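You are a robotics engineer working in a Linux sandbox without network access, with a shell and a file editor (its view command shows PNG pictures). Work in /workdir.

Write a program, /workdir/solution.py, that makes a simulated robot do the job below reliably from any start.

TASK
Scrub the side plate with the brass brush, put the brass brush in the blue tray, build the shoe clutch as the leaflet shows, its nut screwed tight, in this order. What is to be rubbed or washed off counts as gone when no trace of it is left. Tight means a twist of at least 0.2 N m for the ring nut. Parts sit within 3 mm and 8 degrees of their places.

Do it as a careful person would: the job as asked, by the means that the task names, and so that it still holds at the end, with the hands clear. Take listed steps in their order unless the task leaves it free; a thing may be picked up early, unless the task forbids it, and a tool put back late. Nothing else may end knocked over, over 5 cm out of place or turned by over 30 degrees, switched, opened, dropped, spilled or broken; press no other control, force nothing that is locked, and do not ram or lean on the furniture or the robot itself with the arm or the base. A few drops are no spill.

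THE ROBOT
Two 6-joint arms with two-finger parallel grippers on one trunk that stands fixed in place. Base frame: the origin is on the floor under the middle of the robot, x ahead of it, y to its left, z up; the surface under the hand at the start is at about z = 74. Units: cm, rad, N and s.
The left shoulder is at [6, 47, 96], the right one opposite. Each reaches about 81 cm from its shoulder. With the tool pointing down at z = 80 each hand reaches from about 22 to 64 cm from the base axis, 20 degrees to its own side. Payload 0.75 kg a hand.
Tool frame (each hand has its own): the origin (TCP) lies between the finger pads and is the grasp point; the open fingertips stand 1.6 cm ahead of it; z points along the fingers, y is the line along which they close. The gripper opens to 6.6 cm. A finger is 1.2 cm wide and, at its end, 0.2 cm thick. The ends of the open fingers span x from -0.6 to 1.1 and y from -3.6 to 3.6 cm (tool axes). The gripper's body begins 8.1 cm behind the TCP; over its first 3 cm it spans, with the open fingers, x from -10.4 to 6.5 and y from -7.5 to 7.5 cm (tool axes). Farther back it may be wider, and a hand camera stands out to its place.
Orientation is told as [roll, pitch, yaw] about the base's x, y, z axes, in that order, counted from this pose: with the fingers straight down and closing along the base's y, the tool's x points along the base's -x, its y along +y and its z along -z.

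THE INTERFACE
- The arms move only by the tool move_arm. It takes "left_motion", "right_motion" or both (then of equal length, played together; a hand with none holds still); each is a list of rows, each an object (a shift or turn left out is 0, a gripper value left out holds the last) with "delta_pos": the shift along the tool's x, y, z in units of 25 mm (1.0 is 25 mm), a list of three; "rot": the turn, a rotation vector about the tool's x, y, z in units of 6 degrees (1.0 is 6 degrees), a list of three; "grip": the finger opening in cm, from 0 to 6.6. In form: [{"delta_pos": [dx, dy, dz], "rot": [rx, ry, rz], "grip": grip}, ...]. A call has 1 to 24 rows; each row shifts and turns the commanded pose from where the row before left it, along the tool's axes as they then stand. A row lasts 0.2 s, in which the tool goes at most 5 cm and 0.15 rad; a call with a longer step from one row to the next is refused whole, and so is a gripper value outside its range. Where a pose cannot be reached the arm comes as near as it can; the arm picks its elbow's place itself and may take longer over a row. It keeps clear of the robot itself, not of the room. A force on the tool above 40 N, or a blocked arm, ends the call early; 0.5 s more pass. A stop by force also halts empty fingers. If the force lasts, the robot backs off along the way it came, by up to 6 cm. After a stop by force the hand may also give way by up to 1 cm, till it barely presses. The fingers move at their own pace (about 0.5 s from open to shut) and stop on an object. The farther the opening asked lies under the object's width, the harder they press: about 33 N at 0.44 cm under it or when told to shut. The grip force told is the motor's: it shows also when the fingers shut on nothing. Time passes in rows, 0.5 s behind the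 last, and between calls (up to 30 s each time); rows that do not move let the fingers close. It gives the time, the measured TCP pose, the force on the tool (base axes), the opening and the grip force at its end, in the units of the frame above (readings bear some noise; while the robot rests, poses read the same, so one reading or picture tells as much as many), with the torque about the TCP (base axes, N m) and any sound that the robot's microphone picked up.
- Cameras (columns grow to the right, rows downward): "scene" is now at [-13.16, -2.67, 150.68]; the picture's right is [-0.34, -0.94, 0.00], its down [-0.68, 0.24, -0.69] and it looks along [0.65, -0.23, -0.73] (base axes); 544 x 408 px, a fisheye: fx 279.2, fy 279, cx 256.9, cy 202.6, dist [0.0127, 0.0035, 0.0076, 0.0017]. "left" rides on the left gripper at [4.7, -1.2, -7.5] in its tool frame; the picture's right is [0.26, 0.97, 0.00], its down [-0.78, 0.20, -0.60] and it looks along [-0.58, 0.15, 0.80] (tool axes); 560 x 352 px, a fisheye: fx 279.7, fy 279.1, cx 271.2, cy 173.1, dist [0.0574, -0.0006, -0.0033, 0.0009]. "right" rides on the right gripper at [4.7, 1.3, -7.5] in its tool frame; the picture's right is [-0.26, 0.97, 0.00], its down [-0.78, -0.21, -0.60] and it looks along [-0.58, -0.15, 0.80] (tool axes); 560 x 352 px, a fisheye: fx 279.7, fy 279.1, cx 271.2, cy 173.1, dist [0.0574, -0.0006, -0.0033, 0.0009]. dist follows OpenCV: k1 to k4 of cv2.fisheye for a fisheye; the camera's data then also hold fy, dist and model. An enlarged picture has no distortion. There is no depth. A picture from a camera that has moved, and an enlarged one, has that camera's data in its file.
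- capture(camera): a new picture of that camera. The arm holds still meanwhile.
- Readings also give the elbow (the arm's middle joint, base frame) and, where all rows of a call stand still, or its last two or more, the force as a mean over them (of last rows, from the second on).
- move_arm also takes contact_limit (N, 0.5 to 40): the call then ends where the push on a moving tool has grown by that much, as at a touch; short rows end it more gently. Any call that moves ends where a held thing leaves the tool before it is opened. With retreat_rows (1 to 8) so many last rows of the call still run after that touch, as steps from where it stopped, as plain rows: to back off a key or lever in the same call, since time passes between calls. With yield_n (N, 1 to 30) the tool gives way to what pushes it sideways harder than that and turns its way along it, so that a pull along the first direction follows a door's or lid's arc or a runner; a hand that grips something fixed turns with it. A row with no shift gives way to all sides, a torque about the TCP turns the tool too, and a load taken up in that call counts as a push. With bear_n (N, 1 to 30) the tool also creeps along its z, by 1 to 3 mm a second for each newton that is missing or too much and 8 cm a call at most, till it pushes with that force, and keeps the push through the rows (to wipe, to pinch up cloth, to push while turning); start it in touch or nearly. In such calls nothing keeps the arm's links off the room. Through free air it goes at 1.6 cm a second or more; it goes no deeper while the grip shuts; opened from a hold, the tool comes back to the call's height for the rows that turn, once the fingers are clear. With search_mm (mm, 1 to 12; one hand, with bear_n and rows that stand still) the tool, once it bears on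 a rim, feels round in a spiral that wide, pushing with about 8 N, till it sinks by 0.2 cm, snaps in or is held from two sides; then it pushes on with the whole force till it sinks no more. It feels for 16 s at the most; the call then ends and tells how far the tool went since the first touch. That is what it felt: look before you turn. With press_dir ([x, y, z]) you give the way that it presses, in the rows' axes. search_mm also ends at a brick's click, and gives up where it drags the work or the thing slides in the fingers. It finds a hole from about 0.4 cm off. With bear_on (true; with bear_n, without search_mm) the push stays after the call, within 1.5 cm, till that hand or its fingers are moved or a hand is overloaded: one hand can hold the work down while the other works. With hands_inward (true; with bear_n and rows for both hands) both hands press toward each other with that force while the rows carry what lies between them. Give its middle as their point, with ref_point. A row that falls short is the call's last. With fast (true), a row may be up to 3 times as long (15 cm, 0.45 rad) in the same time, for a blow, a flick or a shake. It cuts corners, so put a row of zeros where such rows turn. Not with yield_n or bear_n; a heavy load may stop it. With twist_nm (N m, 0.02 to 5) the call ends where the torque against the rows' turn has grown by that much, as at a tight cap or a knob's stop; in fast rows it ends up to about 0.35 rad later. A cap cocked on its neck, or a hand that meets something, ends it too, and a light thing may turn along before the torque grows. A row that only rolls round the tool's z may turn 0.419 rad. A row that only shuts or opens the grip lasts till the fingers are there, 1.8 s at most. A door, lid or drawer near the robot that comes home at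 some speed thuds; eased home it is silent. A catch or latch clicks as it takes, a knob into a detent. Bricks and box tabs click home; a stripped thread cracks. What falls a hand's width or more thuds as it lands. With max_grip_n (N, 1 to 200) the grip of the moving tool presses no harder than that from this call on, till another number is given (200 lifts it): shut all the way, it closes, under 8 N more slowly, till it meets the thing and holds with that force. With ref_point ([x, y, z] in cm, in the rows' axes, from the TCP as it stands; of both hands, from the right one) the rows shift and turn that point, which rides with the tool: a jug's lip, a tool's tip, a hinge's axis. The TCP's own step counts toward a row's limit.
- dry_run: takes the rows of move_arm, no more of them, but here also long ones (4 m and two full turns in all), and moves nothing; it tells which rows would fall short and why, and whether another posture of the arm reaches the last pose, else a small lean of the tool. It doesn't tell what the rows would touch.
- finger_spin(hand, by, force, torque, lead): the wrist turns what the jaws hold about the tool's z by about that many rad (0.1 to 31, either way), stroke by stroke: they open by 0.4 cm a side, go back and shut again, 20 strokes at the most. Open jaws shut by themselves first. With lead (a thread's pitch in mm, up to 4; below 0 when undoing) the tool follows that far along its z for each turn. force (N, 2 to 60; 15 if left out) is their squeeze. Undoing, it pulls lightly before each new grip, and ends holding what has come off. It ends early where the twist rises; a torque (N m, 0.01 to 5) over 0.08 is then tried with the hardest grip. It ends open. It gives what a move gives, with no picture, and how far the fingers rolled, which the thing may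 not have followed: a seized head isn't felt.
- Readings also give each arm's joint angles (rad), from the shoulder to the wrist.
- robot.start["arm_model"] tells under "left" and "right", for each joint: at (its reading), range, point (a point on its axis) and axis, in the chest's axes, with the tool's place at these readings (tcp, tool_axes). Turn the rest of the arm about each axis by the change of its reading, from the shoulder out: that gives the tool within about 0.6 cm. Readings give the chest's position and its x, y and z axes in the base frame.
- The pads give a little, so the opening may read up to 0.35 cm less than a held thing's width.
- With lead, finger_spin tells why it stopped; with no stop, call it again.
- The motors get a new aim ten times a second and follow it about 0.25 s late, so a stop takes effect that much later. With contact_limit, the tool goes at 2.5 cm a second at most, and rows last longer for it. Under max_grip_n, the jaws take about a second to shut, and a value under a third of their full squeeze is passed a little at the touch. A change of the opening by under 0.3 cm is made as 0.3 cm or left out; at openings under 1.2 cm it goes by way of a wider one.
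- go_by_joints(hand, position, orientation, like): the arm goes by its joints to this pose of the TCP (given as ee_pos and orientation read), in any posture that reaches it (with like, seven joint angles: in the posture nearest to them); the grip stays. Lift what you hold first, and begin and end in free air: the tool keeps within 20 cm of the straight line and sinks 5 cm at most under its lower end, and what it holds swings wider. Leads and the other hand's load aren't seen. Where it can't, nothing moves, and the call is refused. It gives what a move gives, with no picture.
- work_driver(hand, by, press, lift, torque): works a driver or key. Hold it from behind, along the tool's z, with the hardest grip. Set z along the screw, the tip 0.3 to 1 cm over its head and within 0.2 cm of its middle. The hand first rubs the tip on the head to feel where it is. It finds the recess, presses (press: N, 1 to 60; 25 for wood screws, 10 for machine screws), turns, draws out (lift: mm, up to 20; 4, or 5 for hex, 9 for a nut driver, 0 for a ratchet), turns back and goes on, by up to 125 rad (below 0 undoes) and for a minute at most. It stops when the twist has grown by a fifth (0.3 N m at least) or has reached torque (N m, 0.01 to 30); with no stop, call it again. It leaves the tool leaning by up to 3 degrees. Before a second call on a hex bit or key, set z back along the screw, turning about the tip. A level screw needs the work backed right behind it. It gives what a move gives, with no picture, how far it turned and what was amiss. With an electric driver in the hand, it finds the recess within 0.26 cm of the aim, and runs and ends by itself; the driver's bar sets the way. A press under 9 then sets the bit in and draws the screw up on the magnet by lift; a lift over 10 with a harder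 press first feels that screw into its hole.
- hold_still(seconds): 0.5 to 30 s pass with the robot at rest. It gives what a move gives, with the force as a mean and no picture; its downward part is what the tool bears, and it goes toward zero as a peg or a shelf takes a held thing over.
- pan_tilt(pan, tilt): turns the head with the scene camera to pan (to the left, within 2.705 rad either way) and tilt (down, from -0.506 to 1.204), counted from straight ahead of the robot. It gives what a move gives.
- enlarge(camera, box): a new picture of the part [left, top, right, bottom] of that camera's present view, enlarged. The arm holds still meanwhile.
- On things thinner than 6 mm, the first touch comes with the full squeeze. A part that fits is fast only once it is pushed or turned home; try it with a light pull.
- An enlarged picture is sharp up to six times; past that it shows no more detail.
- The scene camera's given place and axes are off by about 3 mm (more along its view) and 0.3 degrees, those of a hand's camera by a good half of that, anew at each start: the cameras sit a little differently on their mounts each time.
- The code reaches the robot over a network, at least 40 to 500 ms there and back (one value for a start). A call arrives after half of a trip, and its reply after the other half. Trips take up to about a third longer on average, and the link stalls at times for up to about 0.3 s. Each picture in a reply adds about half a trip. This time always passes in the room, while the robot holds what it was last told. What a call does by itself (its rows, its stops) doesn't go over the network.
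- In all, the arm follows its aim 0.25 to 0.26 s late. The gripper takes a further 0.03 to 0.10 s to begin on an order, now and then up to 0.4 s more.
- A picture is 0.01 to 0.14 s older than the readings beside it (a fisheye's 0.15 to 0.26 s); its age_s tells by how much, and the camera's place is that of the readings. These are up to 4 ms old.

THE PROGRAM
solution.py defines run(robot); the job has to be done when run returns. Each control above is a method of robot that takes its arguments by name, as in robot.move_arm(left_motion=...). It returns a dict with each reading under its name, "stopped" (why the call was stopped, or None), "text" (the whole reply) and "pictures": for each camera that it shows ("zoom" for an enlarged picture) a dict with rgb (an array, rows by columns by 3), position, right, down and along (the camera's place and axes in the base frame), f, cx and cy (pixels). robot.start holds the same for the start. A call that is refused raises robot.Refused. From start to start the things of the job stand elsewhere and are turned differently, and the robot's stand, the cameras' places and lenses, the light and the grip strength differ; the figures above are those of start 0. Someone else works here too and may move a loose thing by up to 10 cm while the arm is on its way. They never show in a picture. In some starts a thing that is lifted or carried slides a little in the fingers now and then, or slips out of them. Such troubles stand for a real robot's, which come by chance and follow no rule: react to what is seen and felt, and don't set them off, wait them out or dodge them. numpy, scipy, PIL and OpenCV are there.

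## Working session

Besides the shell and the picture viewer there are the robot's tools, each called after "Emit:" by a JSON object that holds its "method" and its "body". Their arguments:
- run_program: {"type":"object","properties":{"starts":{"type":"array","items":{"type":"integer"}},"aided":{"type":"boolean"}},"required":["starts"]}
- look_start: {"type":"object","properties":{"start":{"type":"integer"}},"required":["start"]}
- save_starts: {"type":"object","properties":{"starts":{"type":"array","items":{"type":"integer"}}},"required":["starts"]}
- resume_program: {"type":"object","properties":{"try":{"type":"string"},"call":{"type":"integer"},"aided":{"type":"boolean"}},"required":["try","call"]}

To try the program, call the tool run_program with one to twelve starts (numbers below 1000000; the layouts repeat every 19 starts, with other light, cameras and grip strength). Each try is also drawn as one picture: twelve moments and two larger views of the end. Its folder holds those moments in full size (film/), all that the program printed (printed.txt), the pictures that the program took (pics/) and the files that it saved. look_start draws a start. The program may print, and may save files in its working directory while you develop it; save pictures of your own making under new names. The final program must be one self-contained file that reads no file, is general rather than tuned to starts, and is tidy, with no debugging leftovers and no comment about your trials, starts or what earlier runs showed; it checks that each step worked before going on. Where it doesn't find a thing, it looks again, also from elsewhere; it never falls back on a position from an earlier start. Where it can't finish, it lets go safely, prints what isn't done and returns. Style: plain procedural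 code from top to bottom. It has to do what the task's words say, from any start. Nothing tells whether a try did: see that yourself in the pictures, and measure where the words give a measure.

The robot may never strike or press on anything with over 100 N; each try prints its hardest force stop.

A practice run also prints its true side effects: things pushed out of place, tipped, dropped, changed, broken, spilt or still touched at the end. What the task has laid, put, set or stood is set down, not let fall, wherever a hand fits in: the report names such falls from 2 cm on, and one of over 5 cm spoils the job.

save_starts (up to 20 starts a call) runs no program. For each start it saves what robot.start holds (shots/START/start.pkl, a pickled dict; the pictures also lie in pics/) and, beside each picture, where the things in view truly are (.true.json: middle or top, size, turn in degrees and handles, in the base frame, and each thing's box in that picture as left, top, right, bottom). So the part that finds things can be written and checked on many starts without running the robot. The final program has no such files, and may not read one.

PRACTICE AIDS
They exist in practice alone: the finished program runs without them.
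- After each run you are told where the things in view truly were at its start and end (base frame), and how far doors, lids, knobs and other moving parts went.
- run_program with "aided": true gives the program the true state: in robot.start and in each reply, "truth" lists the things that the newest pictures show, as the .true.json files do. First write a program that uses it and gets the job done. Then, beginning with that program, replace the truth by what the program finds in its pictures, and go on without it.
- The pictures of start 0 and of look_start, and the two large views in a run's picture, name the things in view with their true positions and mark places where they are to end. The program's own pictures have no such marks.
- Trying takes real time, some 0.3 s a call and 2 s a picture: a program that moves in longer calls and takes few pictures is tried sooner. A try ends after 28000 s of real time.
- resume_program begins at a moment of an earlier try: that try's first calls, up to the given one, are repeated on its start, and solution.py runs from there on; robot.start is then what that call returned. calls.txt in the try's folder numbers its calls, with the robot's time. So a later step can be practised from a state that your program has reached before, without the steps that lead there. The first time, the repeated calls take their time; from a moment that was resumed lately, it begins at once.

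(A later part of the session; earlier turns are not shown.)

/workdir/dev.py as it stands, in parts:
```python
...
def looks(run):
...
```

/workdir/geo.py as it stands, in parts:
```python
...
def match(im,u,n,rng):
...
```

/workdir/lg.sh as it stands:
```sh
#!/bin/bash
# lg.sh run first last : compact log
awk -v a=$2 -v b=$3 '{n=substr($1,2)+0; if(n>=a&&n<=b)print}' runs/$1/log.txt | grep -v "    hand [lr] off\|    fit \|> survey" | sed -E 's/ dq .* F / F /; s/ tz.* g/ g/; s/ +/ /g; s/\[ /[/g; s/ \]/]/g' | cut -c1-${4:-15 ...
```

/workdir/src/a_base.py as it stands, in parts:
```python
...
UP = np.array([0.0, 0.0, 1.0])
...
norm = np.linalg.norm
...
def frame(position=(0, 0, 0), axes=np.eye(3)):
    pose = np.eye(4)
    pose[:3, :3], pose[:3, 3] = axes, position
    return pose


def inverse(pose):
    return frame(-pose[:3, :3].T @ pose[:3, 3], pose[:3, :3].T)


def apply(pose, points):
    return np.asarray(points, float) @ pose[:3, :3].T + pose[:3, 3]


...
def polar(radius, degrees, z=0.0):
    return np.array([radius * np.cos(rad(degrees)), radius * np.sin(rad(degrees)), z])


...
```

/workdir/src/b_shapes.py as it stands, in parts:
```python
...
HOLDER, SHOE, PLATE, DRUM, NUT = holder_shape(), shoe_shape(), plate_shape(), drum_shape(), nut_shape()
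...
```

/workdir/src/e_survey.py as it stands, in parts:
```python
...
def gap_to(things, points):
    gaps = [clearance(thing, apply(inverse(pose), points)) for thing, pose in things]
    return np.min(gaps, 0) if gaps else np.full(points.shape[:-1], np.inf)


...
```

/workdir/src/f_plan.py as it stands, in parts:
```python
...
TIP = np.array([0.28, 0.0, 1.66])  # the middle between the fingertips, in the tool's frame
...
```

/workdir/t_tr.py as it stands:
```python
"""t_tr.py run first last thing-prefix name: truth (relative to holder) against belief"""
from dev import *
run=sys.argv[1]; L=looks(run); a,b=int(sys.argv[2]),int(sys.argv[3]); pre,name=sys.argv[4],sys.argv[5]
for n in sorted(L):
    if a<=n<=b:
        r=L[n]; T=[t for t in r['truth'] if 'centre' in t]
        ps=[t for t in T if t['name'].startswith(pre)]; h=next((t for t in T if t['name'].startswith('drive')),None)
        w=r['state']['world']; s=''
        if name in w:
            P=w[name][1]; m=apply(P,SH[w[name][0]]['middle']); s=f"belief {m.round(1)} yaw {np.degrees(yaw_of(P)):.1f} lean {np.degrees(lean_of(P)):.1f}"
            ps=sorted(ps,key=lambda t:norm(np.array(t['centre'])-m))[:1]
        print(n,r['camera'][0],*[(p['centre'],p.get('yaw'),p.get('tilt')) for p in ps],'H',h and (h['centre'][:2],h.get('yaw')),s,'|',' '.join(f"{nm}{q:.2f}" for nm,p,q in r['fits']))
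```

View /workdir/v/a.png

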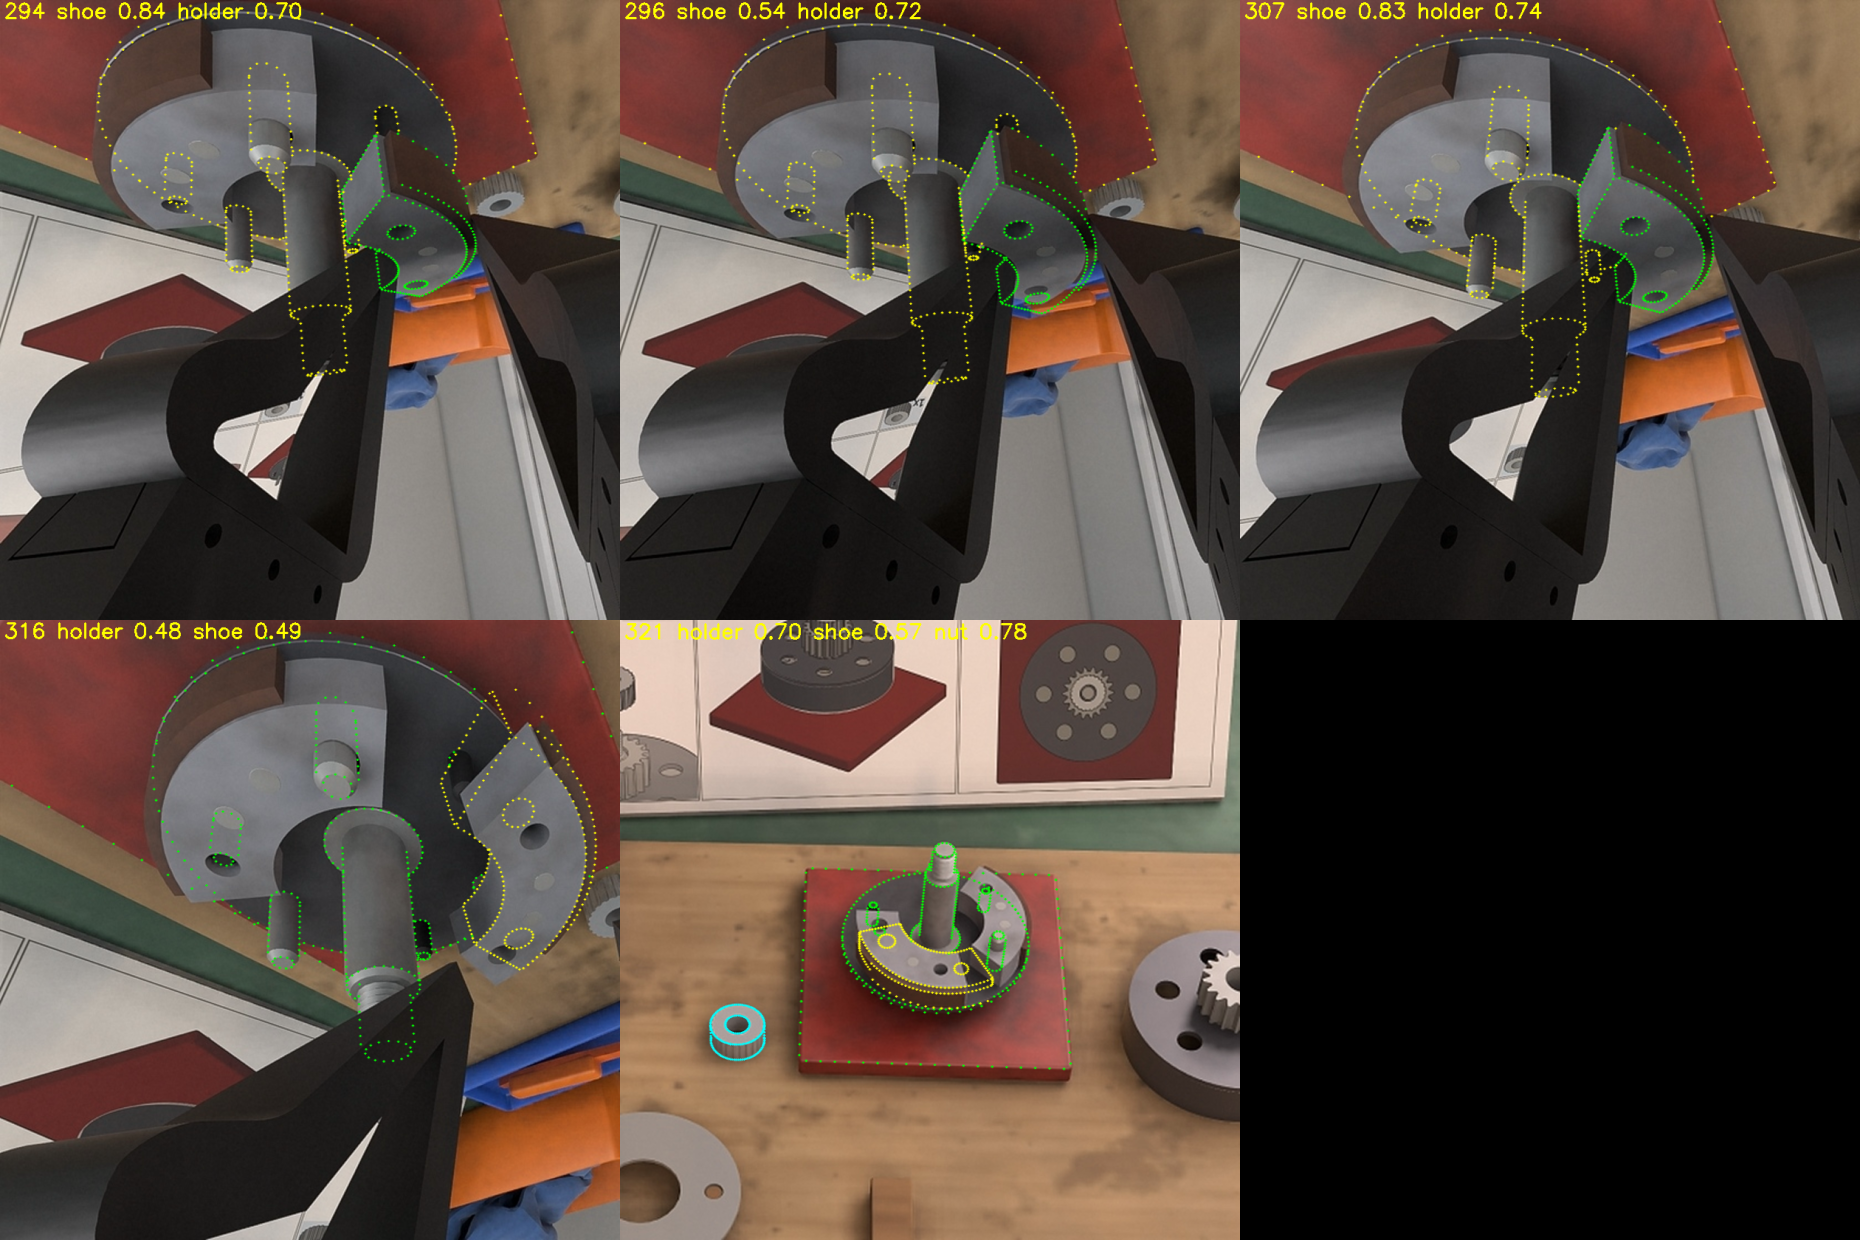

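```bash
cd /workdir && cat > t_sh.py <<'EOF'
"""for each shoe fitting: planned lean vs. real, finger gap at goal with the real in-hand pose, how far it sank"""
from t_state import *
import re,os
dense=lambda w: np.array([(x,s*(w/2+y),TIP[2]-b) for s in (1,-1) for b in np.arange(0,6.7,.1) for x in np.linspace(-0.205-0.36*b,0.757+0.21*b,14) for y in (0.02+0.096*b,min(0.29+0.42*b,2.8))])
for run in sys.argv[1:]:
    log=open(f'runs/{run}/log.txt').read().split('\n'); L=looks(run)
    for i,l in enumerate(log):
        m=re.match(r'\[(\d+) \d+\] check_seat (\w+) (shoe \d)',l)
        if not m: continue
        n=int(m[1]); hand=m[2]; name=m[3]
        mis=[x for x in log[i-14:i] if 'misfit' in x][-1]
        k=max(j for j in L if j<n); st=L[k]['state']; a=st['arms'][hand]
        if a['holds']!=name: continue
        ih=a['in_hand']; T=inverse(ih); tip=apply(T,TIP); ang=np.degrees(np.arctan2(tip[1],tip[0]))
        out=polar(1,ang); lean=np.degrees(np.arcsin(-T[:3,2]@out)); pit=np.degrees(np.arcsin(-T[:3,2]@np.cross(UP,out)))
        yl=np.degrees(np.arcsin(T[2,1]*np.sign(T[:3,1]@out)))
        gs=[gap_to([(HOLDER,np.eye(4))],apply(frame(z*UP)@T,dense(a['width']))).min() for z in (5.0,4.4,3.9)]
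        print(run[4:],n,hand[0],f"a{ang:.0f} z{tip[2]:.2f} r{norm(tip[:2]):.2f} pitch {pit:.0f} lean {lean:.1f} ylean {yl:.1f} gaps",np.round(gs,2),'above',re.findall(r'\] \[\s*\S+\s+\S+\s+(\S+)\s*\]',mis), 'FAIL' if 'FAILED' in ' '.join(log[i:i+6]) else '')
EOF
(python3 t_sh.py 017_start{77,78,79,81,82,83} > /tmp/a.txt & python3 t_sh.py 017_start{85,87,90,92,93,94} > /tmp/b.txt; wait); cat /tmp/a.txt /tmp/b.txt
```

```text
start77 160 r a37 z1.09 r3.60 pitch 40 lean -2.9 ylean -2.1 gaps [0.28 0.26 0.17] above ['0.13'] 
start77 190 r a44 z1.02 r3.58 pitch -33 lean -2.2 ylean -0.8 gaps [0.2  0.16 0.04] above ['-0.01'] 
start77 236 l a28 z0.79 r3.58 pitch 39 lean -3.9 ylean -1.5 gaps [0.13 0.12 0.02] above ['0.01'] 
start78 168 r a48 z0.86 r3.63 pitch -45 lean -6.1 ylean -0.6 gaps [0.27 0.14 0.07] above ['0.07'] 
start78 271 l a52 z0.98 r3.64 pitch -39 lean -4.5 ylean 0.3 gaps [0.13 0.11 0.04] above ['-0.11'] 
start78 325 l a33 z1.07 r3.61 pitch 40 lean -3.0 ylean -1.4 gaps [0.25 0.22 0.14] above ['-0.09'] 
start79 165 l a46 z0.85 r3.63 pitch -39 lean -3.9 ylean -0.6 gaps [0.16 0.16 0.04] above ['-0.01'] 
start79 367 l a48 z1.03 r3.64 pitch -46 lean -5.6 ylean -0.1 gaps [0.35 0.23 0.16] above ['-0.05'] 
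start81 203 r a47 z1.16 r3.83 pitch 46 lean 1.7 ylean -1.4 gaps [0.75 0.71 0.63] above ['-0.04'] 
start81 264 r a44 z0.92 r3.34 pitch -39 lean 1.1 ylean -1.3 gaps [0.21 0.1  0.05] above ['0.01'] 
start81 311 l a23 z0.90 r3.62 pitch 39 lean -3.4 ylean -1.7 gaps [0.18 0.15 0.09] above ['-0.07'] 
start82 179 r a28 z0.84 r3.59 pitch 38 lean -3.9 ylean -0.1 gaps [ 0.08  0.04 -0.02] above ['0.15'] 
start82 229 r a35 z1.06 r3.64 pitch -40 lean -2.9 ylean -1.3 gaps [0.29 0.28 0.16] above ['-0.1'] 
start82 284 l a52 z0.86 r3.64 pitch 54 lean -9.1 ylean 1.8 gaps [0.27 0.27 0.12] above ['0.14'] 
start83 171 r a29 z0.84 r3.63 pitch -39 lean -1.5 ylean -3.4 gaps [0.31 0.28 0.19] above ['0.04'] 
start83 257 r a39 z0.68 r3.60 pitch 32 lean -3.7 ylean 0.9 gaps [-0.09 -0.26 -0.35] above ['1.07'] FAIL
start83 296 r a57 z0.90 r3.57 pitch 34 lean 0.5 ylean -4.3 gaps [0.28 0.14 0.05] above ['0.13'] 
start83 362 l a57 z0.73 r3.61 pitch 40 lean -4.4 ylean -0.3 gaps [ 0.15  0.12 -0.01] above ['0.19'] 
start85 263 r a24 z0.78 r3.62 pitch -39 lean -3.8 ylean -1.0 gaps [0.17 0.15 0.04] above ['0.17'] 
start85 315 r a41 z0.85 r3.63 pitch 30 lean -5.3 ylean 2.9 gaps [-0.15 -0.3  -0.49] above ['1.12'] FAIL
start85 397 r a43 z0.78 r3.62 pitch 29 lean -4.0 ylean 1.8 gaps [-0.12 -0.29 -0.42] above ['1.22'] FAIL
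start87 162 r a37 z0.96 r3.63 pitch -40 lean -2.8 ylean -1.7 gaps [0.28 0.26 0.14] above ['0.01'] 
start87 195 r a41 z1.04 r3.62 pitch 40 lean -3.7 ylean -0.8 gaps [0.21 0.2  0.09] above ['-0.08'] 
start87 253 l a40 z0.93 r3.63 pitch 39 lean -4.8 ylean 0.2 gaps [0.12 0.1  0.03] above ['0.03'] 
start90 187 r a38 z0.88 r3.62 pitch -39 lean -2.0 ylean -2.5 gaps [0.29 0.27 0.16] above ['0.02'] 
start90 219 r a28 z0.77 r3.60 pitch 32 lean -1.4 ylean -2.4 gaps [0.18 0.15 0.03] above ['0.09'] 
start90 265 l a57 z0.82 r3.61 pitch 41 lean -4.4 ylean -0.6 gaps [0.21 0.13 0.03] above ['0.15'] 
start92 242 l a54 z1.11 r3.67 pitch -46 lean -4.7 ylean -1.3 gaps [0.45 0.33 0.26] above ['-0.01'] 
start92 293 l a29 z1.15 r3.58 pitch 38 lean -5.3 ylean 2.5 gaps [ 0.04  0.01 -0.05] above ['0.04'] 
start92 326 r a46 z0.83 r3.63 pitch -45 lean -5.3 ylean -1.4 gaps [0.32 0.19 0.12] above ['-0.17'] 
start93 174 r a36 z1.08 r3.62 pitch 47 lean -6.2 ylean -0.3 gaps [0.36 0.23 0.18] above ['-0.29'] 
start93 233 r a41 z0.76 r3.62 pitch -39 lean -2.3 ylean -2.2 gaps [0.23 0.22 0.1 ] above ['-0.12'] 
start93 286 l a54 z1.09 r3.66 pitch 50 lean -7.7 ylean -0.8 gaps [0.39 0.28 0.26] above ['0.15'] 
start94 165 r a66 z1.01 r3.72 pitch -38 lean -8.3 ylean -0.4 gaps [ 0.05 -0.08 -0.16] above ['0.14'] 
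start94 259 l a66 z0.90 r3.94 pitch -45 lean -5.7 ylean -0.5 gaps [0.51 0.37 0.29] above ['0.2'] 
start94 311 l a26 z0.96 r3.32 pitch 45 lean -6.7 ylean -1.3 gaps [ 0.07 -0.05 -0.15] above ['-0.32'] 
```

```bash
cd /workdir && grep -n "FAILED STEP\|-> plan_move\|-> plan_hand\|-> take\|=====\|  ! move_arm [a-z]" runs/017_start79/log.txt | cut -c1-190 | sed -n '5,90p' | grep -v =====
```

```text
179:[125 213]    -> plan_move right merit 0.90 p32>p33 to [44.84 -4.35 75.2 ] yaw -165 goal False cpu1.1
193:[134 227]    -> take w 2.52 of 2.6 in hand d [ 0.06  0.03 -0.09] r [-1.4 -0.8  4.4] cpu0.4
202:[141 241]    -> plan_move left merit 1.35 p40>p40 to [53.84  7.24 79.1 ] yaw 120 goal True cpu0.3
217:[151 255]    -> take w 2.56 of 2.6 in hand d [-0.07  0.05 -0.09] r [-2.5 -0.4  3.1] cpu0.5
263:[173 278]    -> plan_move right merit 0.87 p41>p54 to [53.94  7.17 79.1 ] yaw -120 goal True cpu0.9
281:[184 295]    -> take w 2.52 of 2.7 in hand d [-0.01  0.69 -0.1 ] r [ 0.  17.4 -8.7] cpu0.6
319:[197 315]   ! move_arm stopped in row 5 (right hand): the held thing left the tool; the commanded pose is now the measured one 
323:[197 315] FAILED STEP fit_next_part Failed('the shoe 1 has slipped out of the right hand')
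339:[206 322]    -> plan_move none cpu0.4
341:[206 322]    -> plan_hand_over merit -0.09 left at [41.34  7.14 87.2 ] goal False cpu0.9
353:[208 333] FAILED STEP fit_next_part Failed('the shoe 1 is not where it was seen')
369:[217 340]    -> plan_move none cpu0.4
371:[217 340]    -> plan_hand_over merit -9.00  cpu0.7
373:[217 340] FAILED STEP fit_next_part Failed('no hand can take the shoe 1 where it is to go')
386:[223 340]    -> plan_move none cpu0.4
388:[223 340]    -> plan_hand_over merit -9.00  cpu0.7
390:[223 340] FAILED STEP fit_next_part Failed('no hand can take the shoe 1 where it is to go')
403:[229 340]    -> plan_move none cpu0.4
405:[229 340]    -> plan_hand_over merit -9.00  cpu0.7
407:[229 340] FAILED STEP fit_next_part Failed('no hand can take the shoe 1 where it is to go')
420:[235 340]    -> plan_move none cpu0.4
422:[235 340]    -> plan_hand_over merit -9.00  cpu0.7
424:[235 340] FAILED STEP fit_next_part Failed('no hand can take the shoe 1 where it is to go')
437:[241 340]    -> plan_move none cpu0.4
439:[241 340]    -> plan_hand_over merit -9.00  cpu0.7
441:[241 340] FAILED STEP fit_next_part Failed('no hand can take the shoe 1 where it is to go')
454:[247 340]    -> plan_move none cpu0.4
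456:[247 340]    -> plan_hand_over merit -0.20 left at [40.7  -0.96 85.84] goal False cpu0.7
472:[253 372] FAILED STEP fit_next_part Failed('the shoe 1 is not where it was seen')
475:[255 376]   ! move_arm stopped in row 4 (left hand): the force on the tool passed its limit at 40 N (the readings are from after the stop); the commanded pose is now the measured one 
484:[263 379]    -> plan_move none cpu0.5
486:[263 379]    -> plan_hand_over merit -0.23 left at [41.25  5.18 87.77] goal False cpu1.1
496:[265 390] FAILED STEP fit_next_part Failed('the shoe 1 is not where it was seen')
512:[275 396]    -> plan_move none cpu0.5
514:[275 396]    -> plan_hand_over merit 0.15 left at [39.59  2.68 88.37] goal False cpu1.0
524:[277 407] FAILED STEP fit_next_part Failed('the shoe 1 is not where it was seen')
540:[287 413]    -> plan_move none cpu0.5
542:[287 413]    -> plan_hand_over merit 0.15 left at [40.66  9.34 87.62] goal False cpu1.0
565:[297 430] FAILED STEP fit_next_part Failed('the fingers do not get around the shoe 1')
581:[307 436]    -> plan_move left merit 1.11 p41>p47 to [51.23  9.71 79.1 ] yaw -119 goal True cpu0.2
595:[316 454]    -> take w 2.56 of 2.6 in hand d [0.   0.05 0.01] r [-1.6 -0.5  4.1] cpu0.5
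734:[375 522]    -> plan_move right merit 0.55 p41>p40 to [47.45 -5.25 75.2 ] yaw 45 goal False cpu0.9
748:[384 536]    -> take w 2.52 of 2.6 in hand d [0.1  0.01 0.03] r [ 0.2  0.4 -3. ] cpu0.5
757:[390 545]    -> plan_move left merit 1.29 p40>p40 to [51.25  9.71 79.1 ] yaw 1 goal True cpu0.1
772:[400 560]    -> take w 2.52 of 2.6 in hand d [ 0.01 -0.01 -0.08] r [ 2.5 -1.4 -3.6] cpu0.6
869:[438 605] FAILED STEP fit_next_part Failed('the shoe 1 does not go on')
888:[455 624]    -> plan_move left merit 1.14 p34f>p33f to [51.27  9.69 79.1 ] yaw 1 goal True cpu0.1
902:[464 639]    -> take w 2.56 of 2.6 in hand d [ 0.02  0.04 -0.07] r [-1.5  0.2 -3. ] cpu0.5
1024:[513 702] FAILED STEP fit_next_part Failed('the shoe 1 does not go on')
1042:[529 728]    -> plan_move left merit 0.94 p41>p40 to [51.29  9.68 79.1 ] yaw 1 goal True cpu1.0
1057:[538 742]    -> take w 2.52 of 2.6 in hand d [-0.01 -0.02 -0.1 ] r [ 3.2 -1.6 -3.8] cpu0.7
1148:[574 786] FAILED STEP fit_next_part Failed('the shoe 1 does not go on')
1167:[591 805]    -> plan_move left merit 0.84 p34f>p33f to [51.32  9.66 79.1 ] yaw 1 goal True cpu1.3
1181:[600 821]    -> take w 2.56 of 2.6 in hand d [0.08 0.06 0.1 ] r [-1.9  0.  -1. ] cpu0.5
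1290:[643 878] FAILED STEP fit_next_part Failed('the shoe 1 does not go on')
1295:[646 888]   ! move_arm stopped in row 1 (left hand): the held thing left the tool; the commanded pose is now the measured one heard: thud
1308:[655 893]    -> plan_move left merit 0.32 p14>p13 to [52.35 17.93 75.2 ] yaw 90 goal False cpu1.0
1323:[664 908]    -> take w 2.48 of 2.5 in hand d [ 0.07  0.05 -0.03] r [-1.8 -0.4  1.3] cpu0.8
1333:[670 918]    -> plan_move left merit 0.71 p40>p40 to [51.34  9.63 79.1 ] yaw 1 goal True cpu1.2
1354:[684 936]    -> take w 2.56 of 2.6 in hand d [-0.   -0.01 -0.11] r [ 2.3  0.1 -2.6] cpu1.1
1417:[704 962] FAILED STEP fit_next_part Failed('the shoe 1 does not go on its second pin')
```

View /workdir/runs/017_start79/film.png

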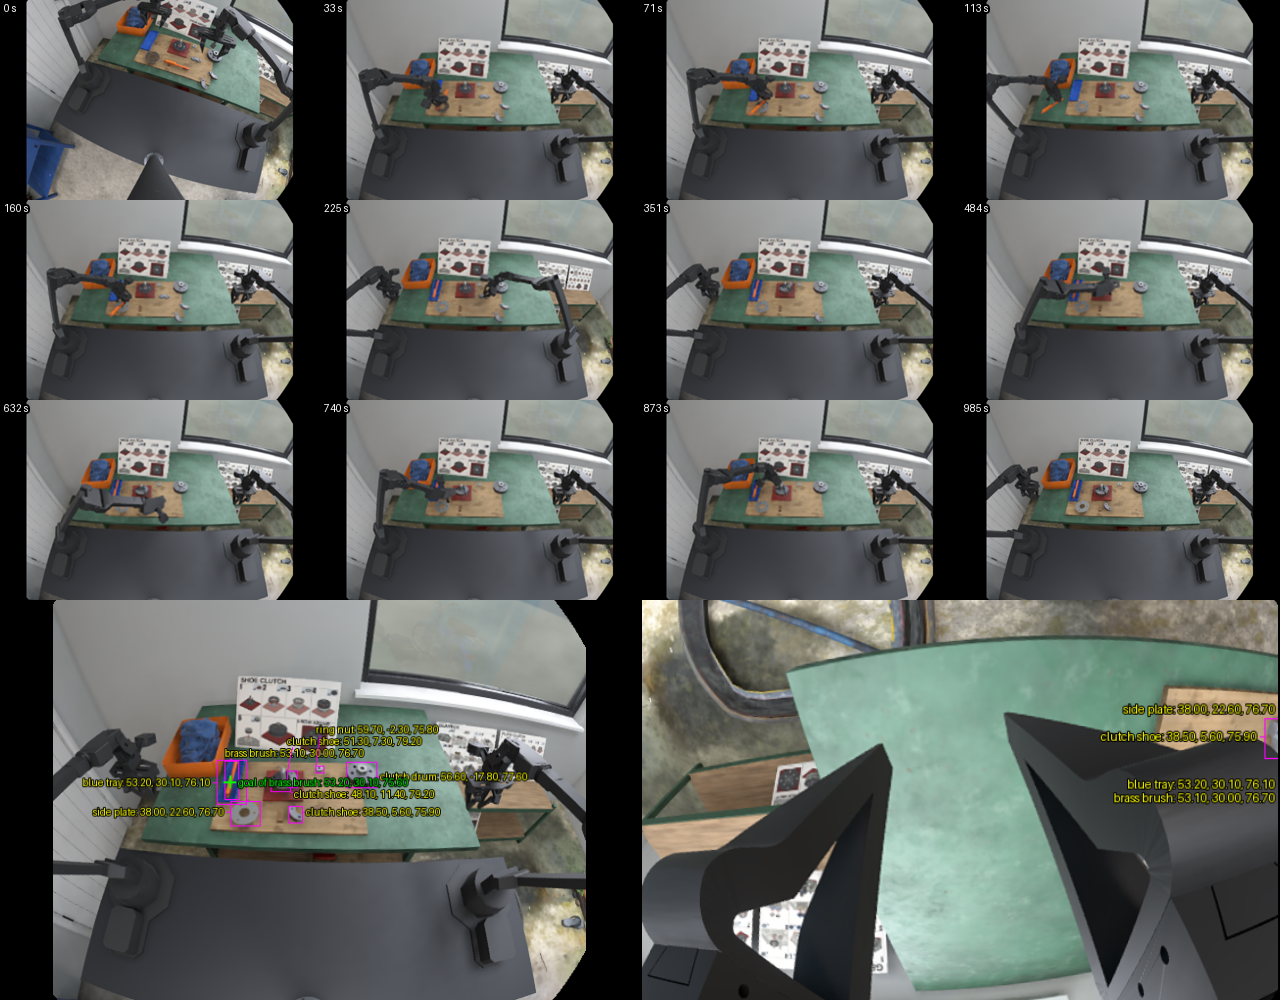

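```bash
cd /workdir && ./lg.sh 017_start79 400 438 150 | grep -v "! move" | head -70; python3 t_tr.py 017_start79 400 438 "clutch shoe" "shoe 1" | cut -c1-200
```

```text
[400 560] -> take w 2.52 of 2.6 in hand d [0.01 -0.01 -0.08] r [2.5 -1.4 -3.6] cpu0.6
[400 560] approach_holder left
[401 566] move l 16 to [51.64 15.1 87.14] by [3.03 16.35 7.74] err [-0.1 -0.39 0.39] F [1. -1. 4.] w2.52 e1.50 s-2 g33.3 
[403 569] move l 8 to [54.27 11.64 84.37] by [3.06 -3.01 -2.83] err [0.12 -0.02 0.05] F [2. -1. 4.] w2.48 e1.24 s3 g32.4 
[404 569] slip_over left 5.6 0.7 0.07
[405 571] move l 5 to [54.16 11.66 83.79] by [-0.36 -0.05 -0.64] err [0.02 -0.09 -0.] F [0. -1. 3.] w2.48 e1.27 s3 g33.2 
[406 571] misfit z6.00 [0.04 -0.11 0.08] [0.05 -0.1 0.04] r [-0.4 -0.3 -0.2]
[407 574] move l 5 to [54.16 11.65 83.78] by [-0.03 0.09 -0.06] err [0.03 0.12 -0.05] F [1. -1. 3.] w2.48 e1.27 s3 g33.3 
[408 574] misfit z6.00 [0.06 0.14 -0.06] [0.02 0.11 -0.03] r [0.4 0.2 0.6]
[409 576] move l 5 to [54.16 11.66 83.79] by [-0.05 -0.11 0.05] err [0.03 -0.03 0.] F [-1. 1. 3.] w2.48 e1.27 s3 g33.2 
[410 576] misfit z6.00 [-0.01 -0.04 0.02] [0. -0.03 0.01] r [-0.2 0. -0.2]
[410 576] sink left
[411 578] move l 4 to [54.16 11.63 82.68] by [0. 0. -1.13] err [0.01 -0.1 0.61] F [-4. 3. 10.] w2.48 e1.27 s3 g32.9 
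[412 578] misfit z4.90 [0.01 -0.15 0.59] [0.03 -0.13 0.56] r [-0.5 0. -0.5]
[413 580] move l 3 to [54.16 11.65 82.39] by [-0.02 0.13 -0.87] err [0.04 -0.12 0.84] F [-2. 4. 15.] w2.48 e1.27 s3 g32.8 
[414 580] misfit z4.90 [0.01 -0.15 0.59] [0.01 -0.16 0.55] r [-0.8 -0. 0.1]
[415 581] move l 1 to [54.17 11.54 83.75] by [0. 0. 0.5] err [-0.18 -0.1 0.03] F [5. -3. -10.] w2.48 e1.27 s3 g32.7 
[416 583] move l 6 to [54.16 11.66 83.79] by [0.17 0.22 0.] err [-0.06 0.04 -0.04] F [-1. -0. 3.] w2.48 e1.28 s2 g33.1 
[417 583] misfit z6.00 [-0. 0.04 -0.01] [-0.01 0.03 -0.03] r [-0. -0.3 0.1]
[417 583] sink left
[418 585] move l 4 to [54.14 11.69 82.7] by [0. 0. -1.07] err [0.06 -0.14 0.61] F [-7. 4. 8.] w2.48 e1.28 s3 g32.1 
[419 585] misfit z4.90 [0.03 -0.13 0.62] [0.01 -0.14 0.58] r [-0.6 -0.1 0.3]
[420 587] move l 3 to [54.16 11.65 82.4] by [-0.01 0.11 -0.89] err [0.05 -0.16 0.87] F [-16. 10. 11.] w2.48 e1.27 s3 g32.7 
[421 587] misfit z4.90 [0.03 -0.16 0.62] [0.05 -0.14 0.58] r [-0.4 -0.2 -0.4]
[422 588] move l 1 to [54.19 11.52 83.79] by [0. 0. 0.5] err [-0.06 -0.04 0.11] F [7. -3. -8.] w2.48 e1.26 s3 g32.9 
[423 590] move l 5 to [54.16 11.65 83.79] by [0.03 0.18 -0.11] err [0.07 -0.03 0.01] F [-1. -0. 2.] w2.48 e1.26 s3 g33.1 
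[424 590] misfit z6.00 [0.1 -0.04 -0.02] [0.1 -0.04 -0.03] r [-0.2 0.2 0.1]
[425 593] move l 5 to [54.15 11.65 83.79] by [-0.11 0.03 0.03] err [0.03 0. 0.11] F [3. -1. 5.] w2.48 e1.26 s3 g32.8 
[426 593] misfit z6.00 [0.03 0.02 0.11] [0.04 0.03 0.12] r [0.1 0.1 -0.2]
[426 593] sink left
[427 595] move l 4 to [54.2 11.66 82.68] by [0. 0. -1.21] err [0.02 -0.13 0.58] F [-5. 3. 10.] w2.48 e1.27 s3 g32.8 
[428 595] misfit z4.90 [0.03 -0.14 0.61] [0.03 -0.13 0.59] r [-0.3 -0.1 -0.1]
[429 596] move l 3 to [54.16 11.65 82.4] by [-0.03 0.12 -0.89] err [0.07 -0.13 0.85] F [-4. 5. 16.] w2.48 e1.27 s3 g32.6 
[430 596] misfit z4.90 [0.03 -0.16 0.62] [0.04 -0.15 0.56] r [-0.9 -0.1 -0.2]
[431 598] move l 1 to [54.18 11.53 83.77] by [0. 0. 0.5] err [-0.15 -0.18 0.17] F [5. -3. -9.] w2.48 e1.27 s3 g33.1 
[432 600] move l 5 to [54.15 11.65 83.78] by [0.12 0.3 -0.16] err [0.01 0.03 -0.08] F [0. 1. 4.] w2.48 e1.27 s3 g32.9 
[433 600] misfit z6.00 [0.07 0.02 -0.1] [0.06 0.02 -0.11] r [-0.2 0.2 0.1]
[433 600] sink left
[434 602] move l 3 to [54.22 11.68 82.67] by [0. 0. -1.01] err [0.2 -0.19 0.72] F [-2. 2. 10.] w2.48 e1.27 s3 g32.6 
[435 602] misfit z4.90 [0.28 -0.19 0.74] [0.26 -0.21 0.68] r [-0.7 -0.5 0.4]
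[436 604] move l 3 to [54.15 11.65 82.49] by [-0.25 0.16 -0.9] err [0.31 -0.22 0.9] F [-5. 3. 8.] w2.48 e1.27 s3 g33.0 
[437 604] misfit z4.90 [0.33 -0.27 0.75] [0.32 -0.28 0.65] r [-1. -0.9 0.1]
[438 605] move l 1 to [54.44 11.41 83.89] by [0. 0. 0.5] err [-0.02 -0.06 0.11] F [6. -3. -8.] w2.48 e1.26 s3 g33.2 
[438 605] slip_over FAILED the shoe 1 does not go on
[438 605] fit_shoe FAILED the shoe 1 does not go on
[438 605] FAILED STEP fit_next_part Failed('the shoe 1 does not go on')
[438 605] free_hand left
400 l ([47.8, -1.5, 77.8], 123.0, 176) H ([50.7, 10.4], -89.0) belief [48.3 -1.6 77.8] yaw 46.5 lean 1.0 | shoe0.67
402 l ([50.2, 15.1, 85.5], 75.0, 176) H ([50.7, 10.4], -89.0) belief [51.1 14.7 85.9] yaw 0.0 lean 1.1 | shoe0.47 shoe0.54 holder0.81
404 l ([53.4, 12.2, 82.5], 77.0, 176) H ([50.7, 10.4], -89.0) belief [53.9 11.8 82.9] yaw 1.6 lean 0.2 | shoe0.70 holder0.83
406 l ([53.2, 12.1, 82.0], 76.0, 179) H ([50.7, 10.4], -89.0) belief [53.8 11.7 81.9] yaw 1.1 lean 0.5 | shoe0.71 holder0.83
408 l ([53.2, 12.4, 81.9], 76.0, 179) H ([50.7, 10.4], -89.0) belief [53.8 11.9 81.9] yaw 1.7 lean 0.4 | shoe0.69 holder0.82
410 l ([53.1, 12.2, 81.9], 76.0, 180) H ([50.7, 10.4], -89.0) belief [53.8 11.8 82. ] yaw 1.0 lean 0.2 | shoe0.70 holder0.81
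412 l ([53.2, 12.1, 81.4], 75.0, 179) H ([50.7, 10.4], -89.0) belief [53.8 11.7 81.4] yaw 0.7 lean 0.5 | shoe0.70 holder0.81
414 l ([53.2, 12.1, 81.4], 76.0, 179) H ([50.7, 10.4], -89.0) belief [53.8 11.6 81.4] yaw 1.4 lean 0.9 | shoe0.71 holder0.81
417 l ([53.1, 12.3, 81.8], 76.0, 180) H ([50.8, 10.4], -89.0) belief [53.8 11.8 81.9] yaw 1.3 lean 0.3 | shoe0.72 holder0.84
419 l ([53.2, 12.1, 81.4], 76.0, 179) H ([50.8, 10.4], -89.0) belief [53.9 11.7 81.5] yaw 1.4 lean 0.6 | shoe0.72 holder0.83
421 l ([53.2, 12.1, 81.4], 75.0, 179) H ([50.8, 10.4], -89.0) belief [53.9 11.6 81.4] yaw 0.8 lean 0.5 | shoe0.71 holder0.81
424 l ([53.3, 12.2, 81.9], 76.0, 180) H ([50.8, 10.4], -89.0) belief [53.9 11.8 82. ] yaw 1.3 lean 0.1 | shoe0.72 holder0.81
426 l ([53.2, 12.3, 82.0], 76.0, 180) H ([50.8, 10.4], -89.0) belief [53.8 11.8 82.1] yaw 0.9 lean 0.1 | shoe0.69 holder0.83
428 l ([53.2, 12.1, 81.4], 76.0, 180) H ([50.8, 10.4], -89.0) belief [53.9 11.7 81.4] yaw 1.1 lean 0.4 | shoe0.72 holder0.83
430 l ([53.2, 12.1, 81.4], 75.0, 179) H ([50.8, 10.4], -89.0) belief [53.9 11.6 81.4] yaw 0.9 lean 0.9 | shoe0.71 holder0.82
433 l ([53.2, 12.2, 81.8], 76.0, 180) H ([50.8, 10.4], -89.0) belief [53.8 11.8 81.9] yaw 1.3 lean 0.1 | shoe0.71 holder0.81
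435 l ([53.4, 12.0, 81.5], 76.0, 179) H ([50.8, 10.4], -89.0) belief [54.1 11.6 81.5] yaw 1.5 lean 0.9 | shoe0.73 holder0.80
437 l ([53.5, 12.0, 81.5], 76.0, 179) H ([50.8, 10.4], -89.0) belief [54.1 11.5 81.6] yaw 1.3 lean 1.1 | shoe0.72 holder0.81
```

```bash
cd /workdir && python3 - <<'EOF'
from dev import *
L=looks('017_start79'); last=None
for n in sorted(L):
    r=L[n]; ps=[(t['centre'],t.get('yaw'),t.get('tilt')) for t in r['truth'] if 'centre' in t and t['name'].startswith('clutch shoe')]
    for p in ps:
        if p[2] and p[2]>60 and (last is None or norm(np.array(p[0])-last)>1.5): print(n,r['camera'],p,[f"{nm}{q:.2f}" for nm,_,q in r['fits']]); last=np.array(p[0])
    if n>400: break
EOF
grep "> survey" runs/017_start79/log.txt | sed -E "s/'(board|tray|brush|plate|drum|nut)': \([^)]*\),? ?//g" | cut -c1-220 | head -20
```

```text
201 scene ([55.4, 4.3, 80.3], 153.0, 90) []
257 scene ([52.7, 6.8, 80.3], 153.0, 90) []
350 left ([53.9, 5.7, 80.6], 144.0, 90) ['shoe0.80', 'holder0.72']
359 left ([55.7, 4.3, 78.5], 137.0, 90) ['shoe0.79', 'holder0.70']
368 left ([55.0, 0.2, 75.9], 125.0, 180) ['holder0.75', 'shoe0.81']
384 right ([55.0, 0.1, 77.9], 127.0, 178) ['shoe0.72']
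386 right ([47.4, -1.7, 78.7], 121.0, 179) ['shoe0.76']
393 left ([47.8, -1.6, 75.9], 121.0, 180) ['shoe0.79']
400 left ([47.8, -1.5, 77.8], 123.0, 176) ['shoe0.67']
402 left ([50.2, 15.1, 85.5], 75.0, 176) ['shoe0.47', 'shoe0.54', 'holder0.81']
[12 7]    -> survey {'holder': ([53.8, 7.3, 79.2], 0), 'shoe 1': ([40.1, -20.1, 75.6], 14), 'shoe 2': ([48.3, -6.3, 76.0], 1), 'shoe 3': ([31.2, -14.8, 75.7], 22), } cpu3.6
[125 213]    -> survey {'holder': ([53.8, 7.2, 79.2], 0), 'shoe 1': ([40.1, -20.1, 75.6], 13), 'shoe 2': ([48.3, -6.3, 76.0], 1), 'shoe 3': ([31.2, -14.8, 75.7], 21), } cpu1.4
[173 278]    -> survey {'holder': ([53.9, 7.2, 79.2], 0), 'shoe 1': ([40.1, -20.1, 75.6], 14), 'shoe 3': ([31.2, -14.8, 75.7], 22), } cpu1.4
[206 322]    -> survey {'holder': ([53.9, 7.2, 79.2], 0), 'shoe 3': ([31.3, -14.9, 75.6], 31), 'shoe 1': ([57.9, 3.6, 78.2], 90)} cpu3.8
[217 340]    -> survey {'holder': ([53.9, 7.2, 79.2], 0), 'shoe 1': ([57.6, 3.6, 78.4], 90), 'shoe 3': ([31.3, -14.9, 75.6], 31), } cpu1.6
[223 340]    -> survey {'holder': ([53.9, 7.2, 79.2], 0), 'shoe 1': ([57.7, 3.6, 78.4], 90), 'shoe 3': ([31.3, -14.9, 75.7], 31), } cpu1.5
[229 340]    -> survey {'holder': ([53.9, 7.2, 79.2], 0), 'shoe 1': ([57.7, 3.6, 78.4], 90), 'shoe 3': ([31.3, -14.9, 75.7], 31), } cpu1.6
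[235 340]    -> survey {'holder': ([53.9, 7.2, 79.2], 0), 'shoe 1': ([57.7, 3.6, 78.4], 90), 'shoe 3': ([31.3, -14.9, 75.6], 31), } cpu1.6
[241 340]    -> survey {'holder': ([53.9, 7.2, 79.2], 0), 'shoe 1': ([57.6, 3.6, 78.4], 90), 'shoe 3': ([31.3, -14.9, 75.6], 31), } cpu1.6
[247 340]    -> survey {'holder': ([53.9, 7.2, 79.2], 0), 'shoe 1': ([57.9, 3.6, 78.2], 90), 'shoe 3': ([31.3, -14.9, 75.7], 31), } cpu1.6
[263 379]    -> survey {'holder': ([51.4, 9.5, 79.2], 0), 'shoe 3': ([31.2, -14.8, 75.6], 30), 'shoe 1': ([55.3, 6.2, 78.1], 90)} cpu2.5
[275 396]    -> survey {'holder': ([51.4, 9.5, 79.2], 0), 'shoe 1': ([54.9, 6.2, 78.4], 90), 'shoe 3': ([31.2, -14.8, 75.6], 30), } cpu1.8
[287 413]    -> survey {'holder': ([51.4, 9.5, 79.2], 0), 'shoe 1': ([55.0, 6.2, 78.4], 90), 'shoe 3': ([31.2, -14.8, 75.6], 30), } cpu1.7
[307 436]    -> survey {'holder': ([51.2, 9.7, 79.2], 0), 'shoe 3': ([31.1, -14.8, 75.7], 30), } cpu4.2
[375 522]    -> survey {'holder': ([51.2, 9.7, 79.2], 0), 'shoe 1': ([55.5, -0.4, 76.0], 1)} cpu1.8
[455 624]    -> survey {'holder': ([51.3, 9.7, 79.2], 0), 'shoe 1': ([38.6, 5.3, 76.0], 1), } cpu1.5
[529 728]    -> survey {'holder': ([51.3, 9.7, 79.2], 0), 'shoe 1': ([48.4, 20.3, 76.0], 0), } cpu1.7
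[591 805]    -> survey {'holder': ([51.3, 9.7, 79.2], 0), 'shoe 1': ([38.6, 5.1, 76.0], 1), } cpu1.8
[655 893]    -> survey {'holder': ([51.3, 9.6, 79.2], 0), 'shoe 1': ([55.1, 19.6, 76.0], 1)} cpu2.0
[721 982]    -> survey {'holder': ([51.4, 9.6, 79.2], 0), 'shoe 1': ([38.7, 5.1, 76.0], 1), } cpu1.6
```

```bash
cd /workdir && cat > t_take.py <<'EOF'
import re,sys,glob,numpy as np
for f in sorted(glob.glob('runs/01[4-9]_*/log.txt')+glob.glob('runs/02*/log.txt')):
    L=open(f).read().split('\n'); name=None
    for i,l in enumerate(L):
        m=re.match(r'\[\d+ \d+\] take (\w+) (.*)',l)
        if m: name=m[2]
        m=re.search(r'-> take w (\S+) of (\S+) in hand d \[(.*)\] r \[(.*)\]',l)
        if m and name.startswith(sys.argv[1]):
            d=np.array(m[3].split(),float); r=np.array(m[4].split(),float)
            nxt=L[i+1].split()[2]
            end=next(x for x in L[i:] if 'FAILED STEP' in x or '] OK ' in x or '] take ' in x and x is not L[i])
            n=sum('] sink' in x for x in L[i:L.index(end,i)])
            if nxt=='approach_holder' and (np.abs(r).max()>6.5 or np.abs(d).max()>.3 or 'FAILED' in end or n>3): print(f[5:-8],l.split()[0],name,d,r,'sinks',n,end[end.index(']')+2:][-60:])
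EOF
python3 t_take.py shoe
```

```text
014_start38 [261 shoe 3 [-0.17  0.04  0.02] [ 0.9  4.6 -6.6] sinks 2 OK fit_next_part
014_start41 [320 shoe 3 [-0.04  0.03 -0.  ] [-1.7  0.4  2.3] sinks 0 t_part Failed('the shoe 3 has slipped out of the left hand')
014_start43 [194 shoe 3 [-0.04  0.02 -0.31] [-1.5 -1.3  5.4] sinks 3 OK fit_next_part
014_start43 [266 shoe 2 [-0.04  0.   -0.11] [ 0.6 -1.5 -2.6] sinks 4 OK fit_next_part
014_start52 [205 shoe 1 [ 0.02  0.02 -0.01] [-2.2  1.  -4.3] sinks 4 next_part Failed('the shoe 1 does not go on its second pin')
016_start61 [183 shoe 2 [-0.2   0.08  0.12] [-3.4  0.2  0.3] sinks 0 _part Failed('the shoe 2 has slipped out of the right hand')
016_start63 [265 shoe 3 [-0.3  -0.04  0.03] [ 1.4  1.8 -4.5] sinks 4 next_part Failed('the shoe 3 does not go on its second pin')
016_start64 [273 shoe 2 [-0.06  0.04  0.36] [ 2.4  9.5 -8.2] sinks 4 next_part Failed('the shoe 2 does not go on its second pin')
016_start64 [319 shoe 2 [ 0.01  0.04 -0.1 ] [-1.4 -0.9 -7.2] sinks 2 OK fit_next_part
016_start67 [231 shoe 2 [-0.21 -0.32  0.05] [ 1.9 -0.9  4.3] sinks 3 OK fit_next_part
016_start72 [208 shoe 3 [-0.02 -0.01 -0.1 ] [ 1.5 -0.9 -2.9] sinks 4 d('the shoe 3 lies 0.0 cm beside and 1.3 cm above its seat')
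016_start72 [268 shoe 3 [ 0.    0.   -0.02] [-0.2  4.6 -1.4] sinks 0 fter the stop); the commanded pose is now the measured one')
017_start79 [184 shoe 1 [-0.01  0.69 -0.1 ] [ 0.  17.4 -8.7] sinks 0 _part Failed('the shoe 1 has slipped out of the right hand')
017_start79 [316 shoe 3 [0.   0.05 0.01] [-1.6 -0.5  4.1] sinks 4 OK fit_next_part
017_start79 [400 shoe 1 [ 0.01 -0.01 -0.08] [ 2.5 -1.4 -3.6] sinks 4 AILED STEP fit_next_part Failed('the shoe 1 does not go on')
017_start79 [464 shoe 1 [ 0.02  0.04 -0.07] [-1.5  0.2 -3. ] sinks 4 AILED STEP fit_next_part Failed('the shoe 1 does not go on')
017_start79 [538 shoe 1 [-0.01 -0.02 -0.1 ] [ 3.2 -1.6 -3.8] sinks 4 AILED STEP fit_next_part Failed('the shoe 1 does not go on')
017_start79 [600 shoe 1 [0.08 0.06 0.1 ] [-1.9  0.  -1. ] sinks 4 AILED STEP fit_next_part Failed('the shoe 1 does not go on')
017_start79 [684 shoe 1 [-0.   -0.01 -0.11] [ 2.3  0.1 -2.6] sinks 4 next_part Failed('the shoe 1 does not go on its second pin')
017_start81 [185 shoe 1 [ 0.1  -0.22 -0.01] [-3.3 -1.4 -6.7] sinks 2 OK fit_next_part
017_start81 [248 shoe 3 [-0.09 -0.24  0.05] [ 1.2 -1.4  7. ] sinks 2 OK fit_next_part
017_start82 [262 shoe 3 [-0.12  0.   -0.11] [ 0.1  1.7 -7.8] sinks 2 OK fit_next_part
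017_start83 [189 shoe 3 [-0.08 -0.01 -0.1 ] [ 1.8 -0.  -2.2] sinks 6 d('the shoe 3 lies 0.6 cm beside and 1.5 cm above its seat')
017_start85 [282 shoe 1 [-0.03 -0.04  0.07] [ 3.5 -0.  -2.5] sinks 4  fit_next_part Failed('the shoe 1 is not where it was seen')
017_start85 [334 shoe 2 [-0.15 -0.05  0.05] [ 3.8 -0.1 -0.4] sinks 6  fit_next_part Failed('the shoe 2 is not where it was seen')
017_start92 [147 shoe 2 [-0.07  0.03 -0.16] [ 0.5 -1.8  2.7] sinks 4 AILED STEP fit_next_part Failed('the shoe 2 does not go on')
017_start93 [210 shoe 1 [-0.36  0.08  0.06] [-4.1 -0.7 -1.5] sinks 2 OK fit_next_part
017_start94 [145 shoe 1 [0.05 0.11 0.02] [-5.6 -6.9  0.8] sinks 2 OK fit_next_part
017_start94 [182 shoe 3 [-0.07  0.04  0.24] [ 0.7 -1.5 -0.2] sinks 2  shoe 3 lies so in the hand that its place is out of reach')
017_start94 [245 shoe 3 [-0.02  0.35 -0.1 ] [-1.7 -1.5  3.6] sinks 2 OK fit_next_part
```

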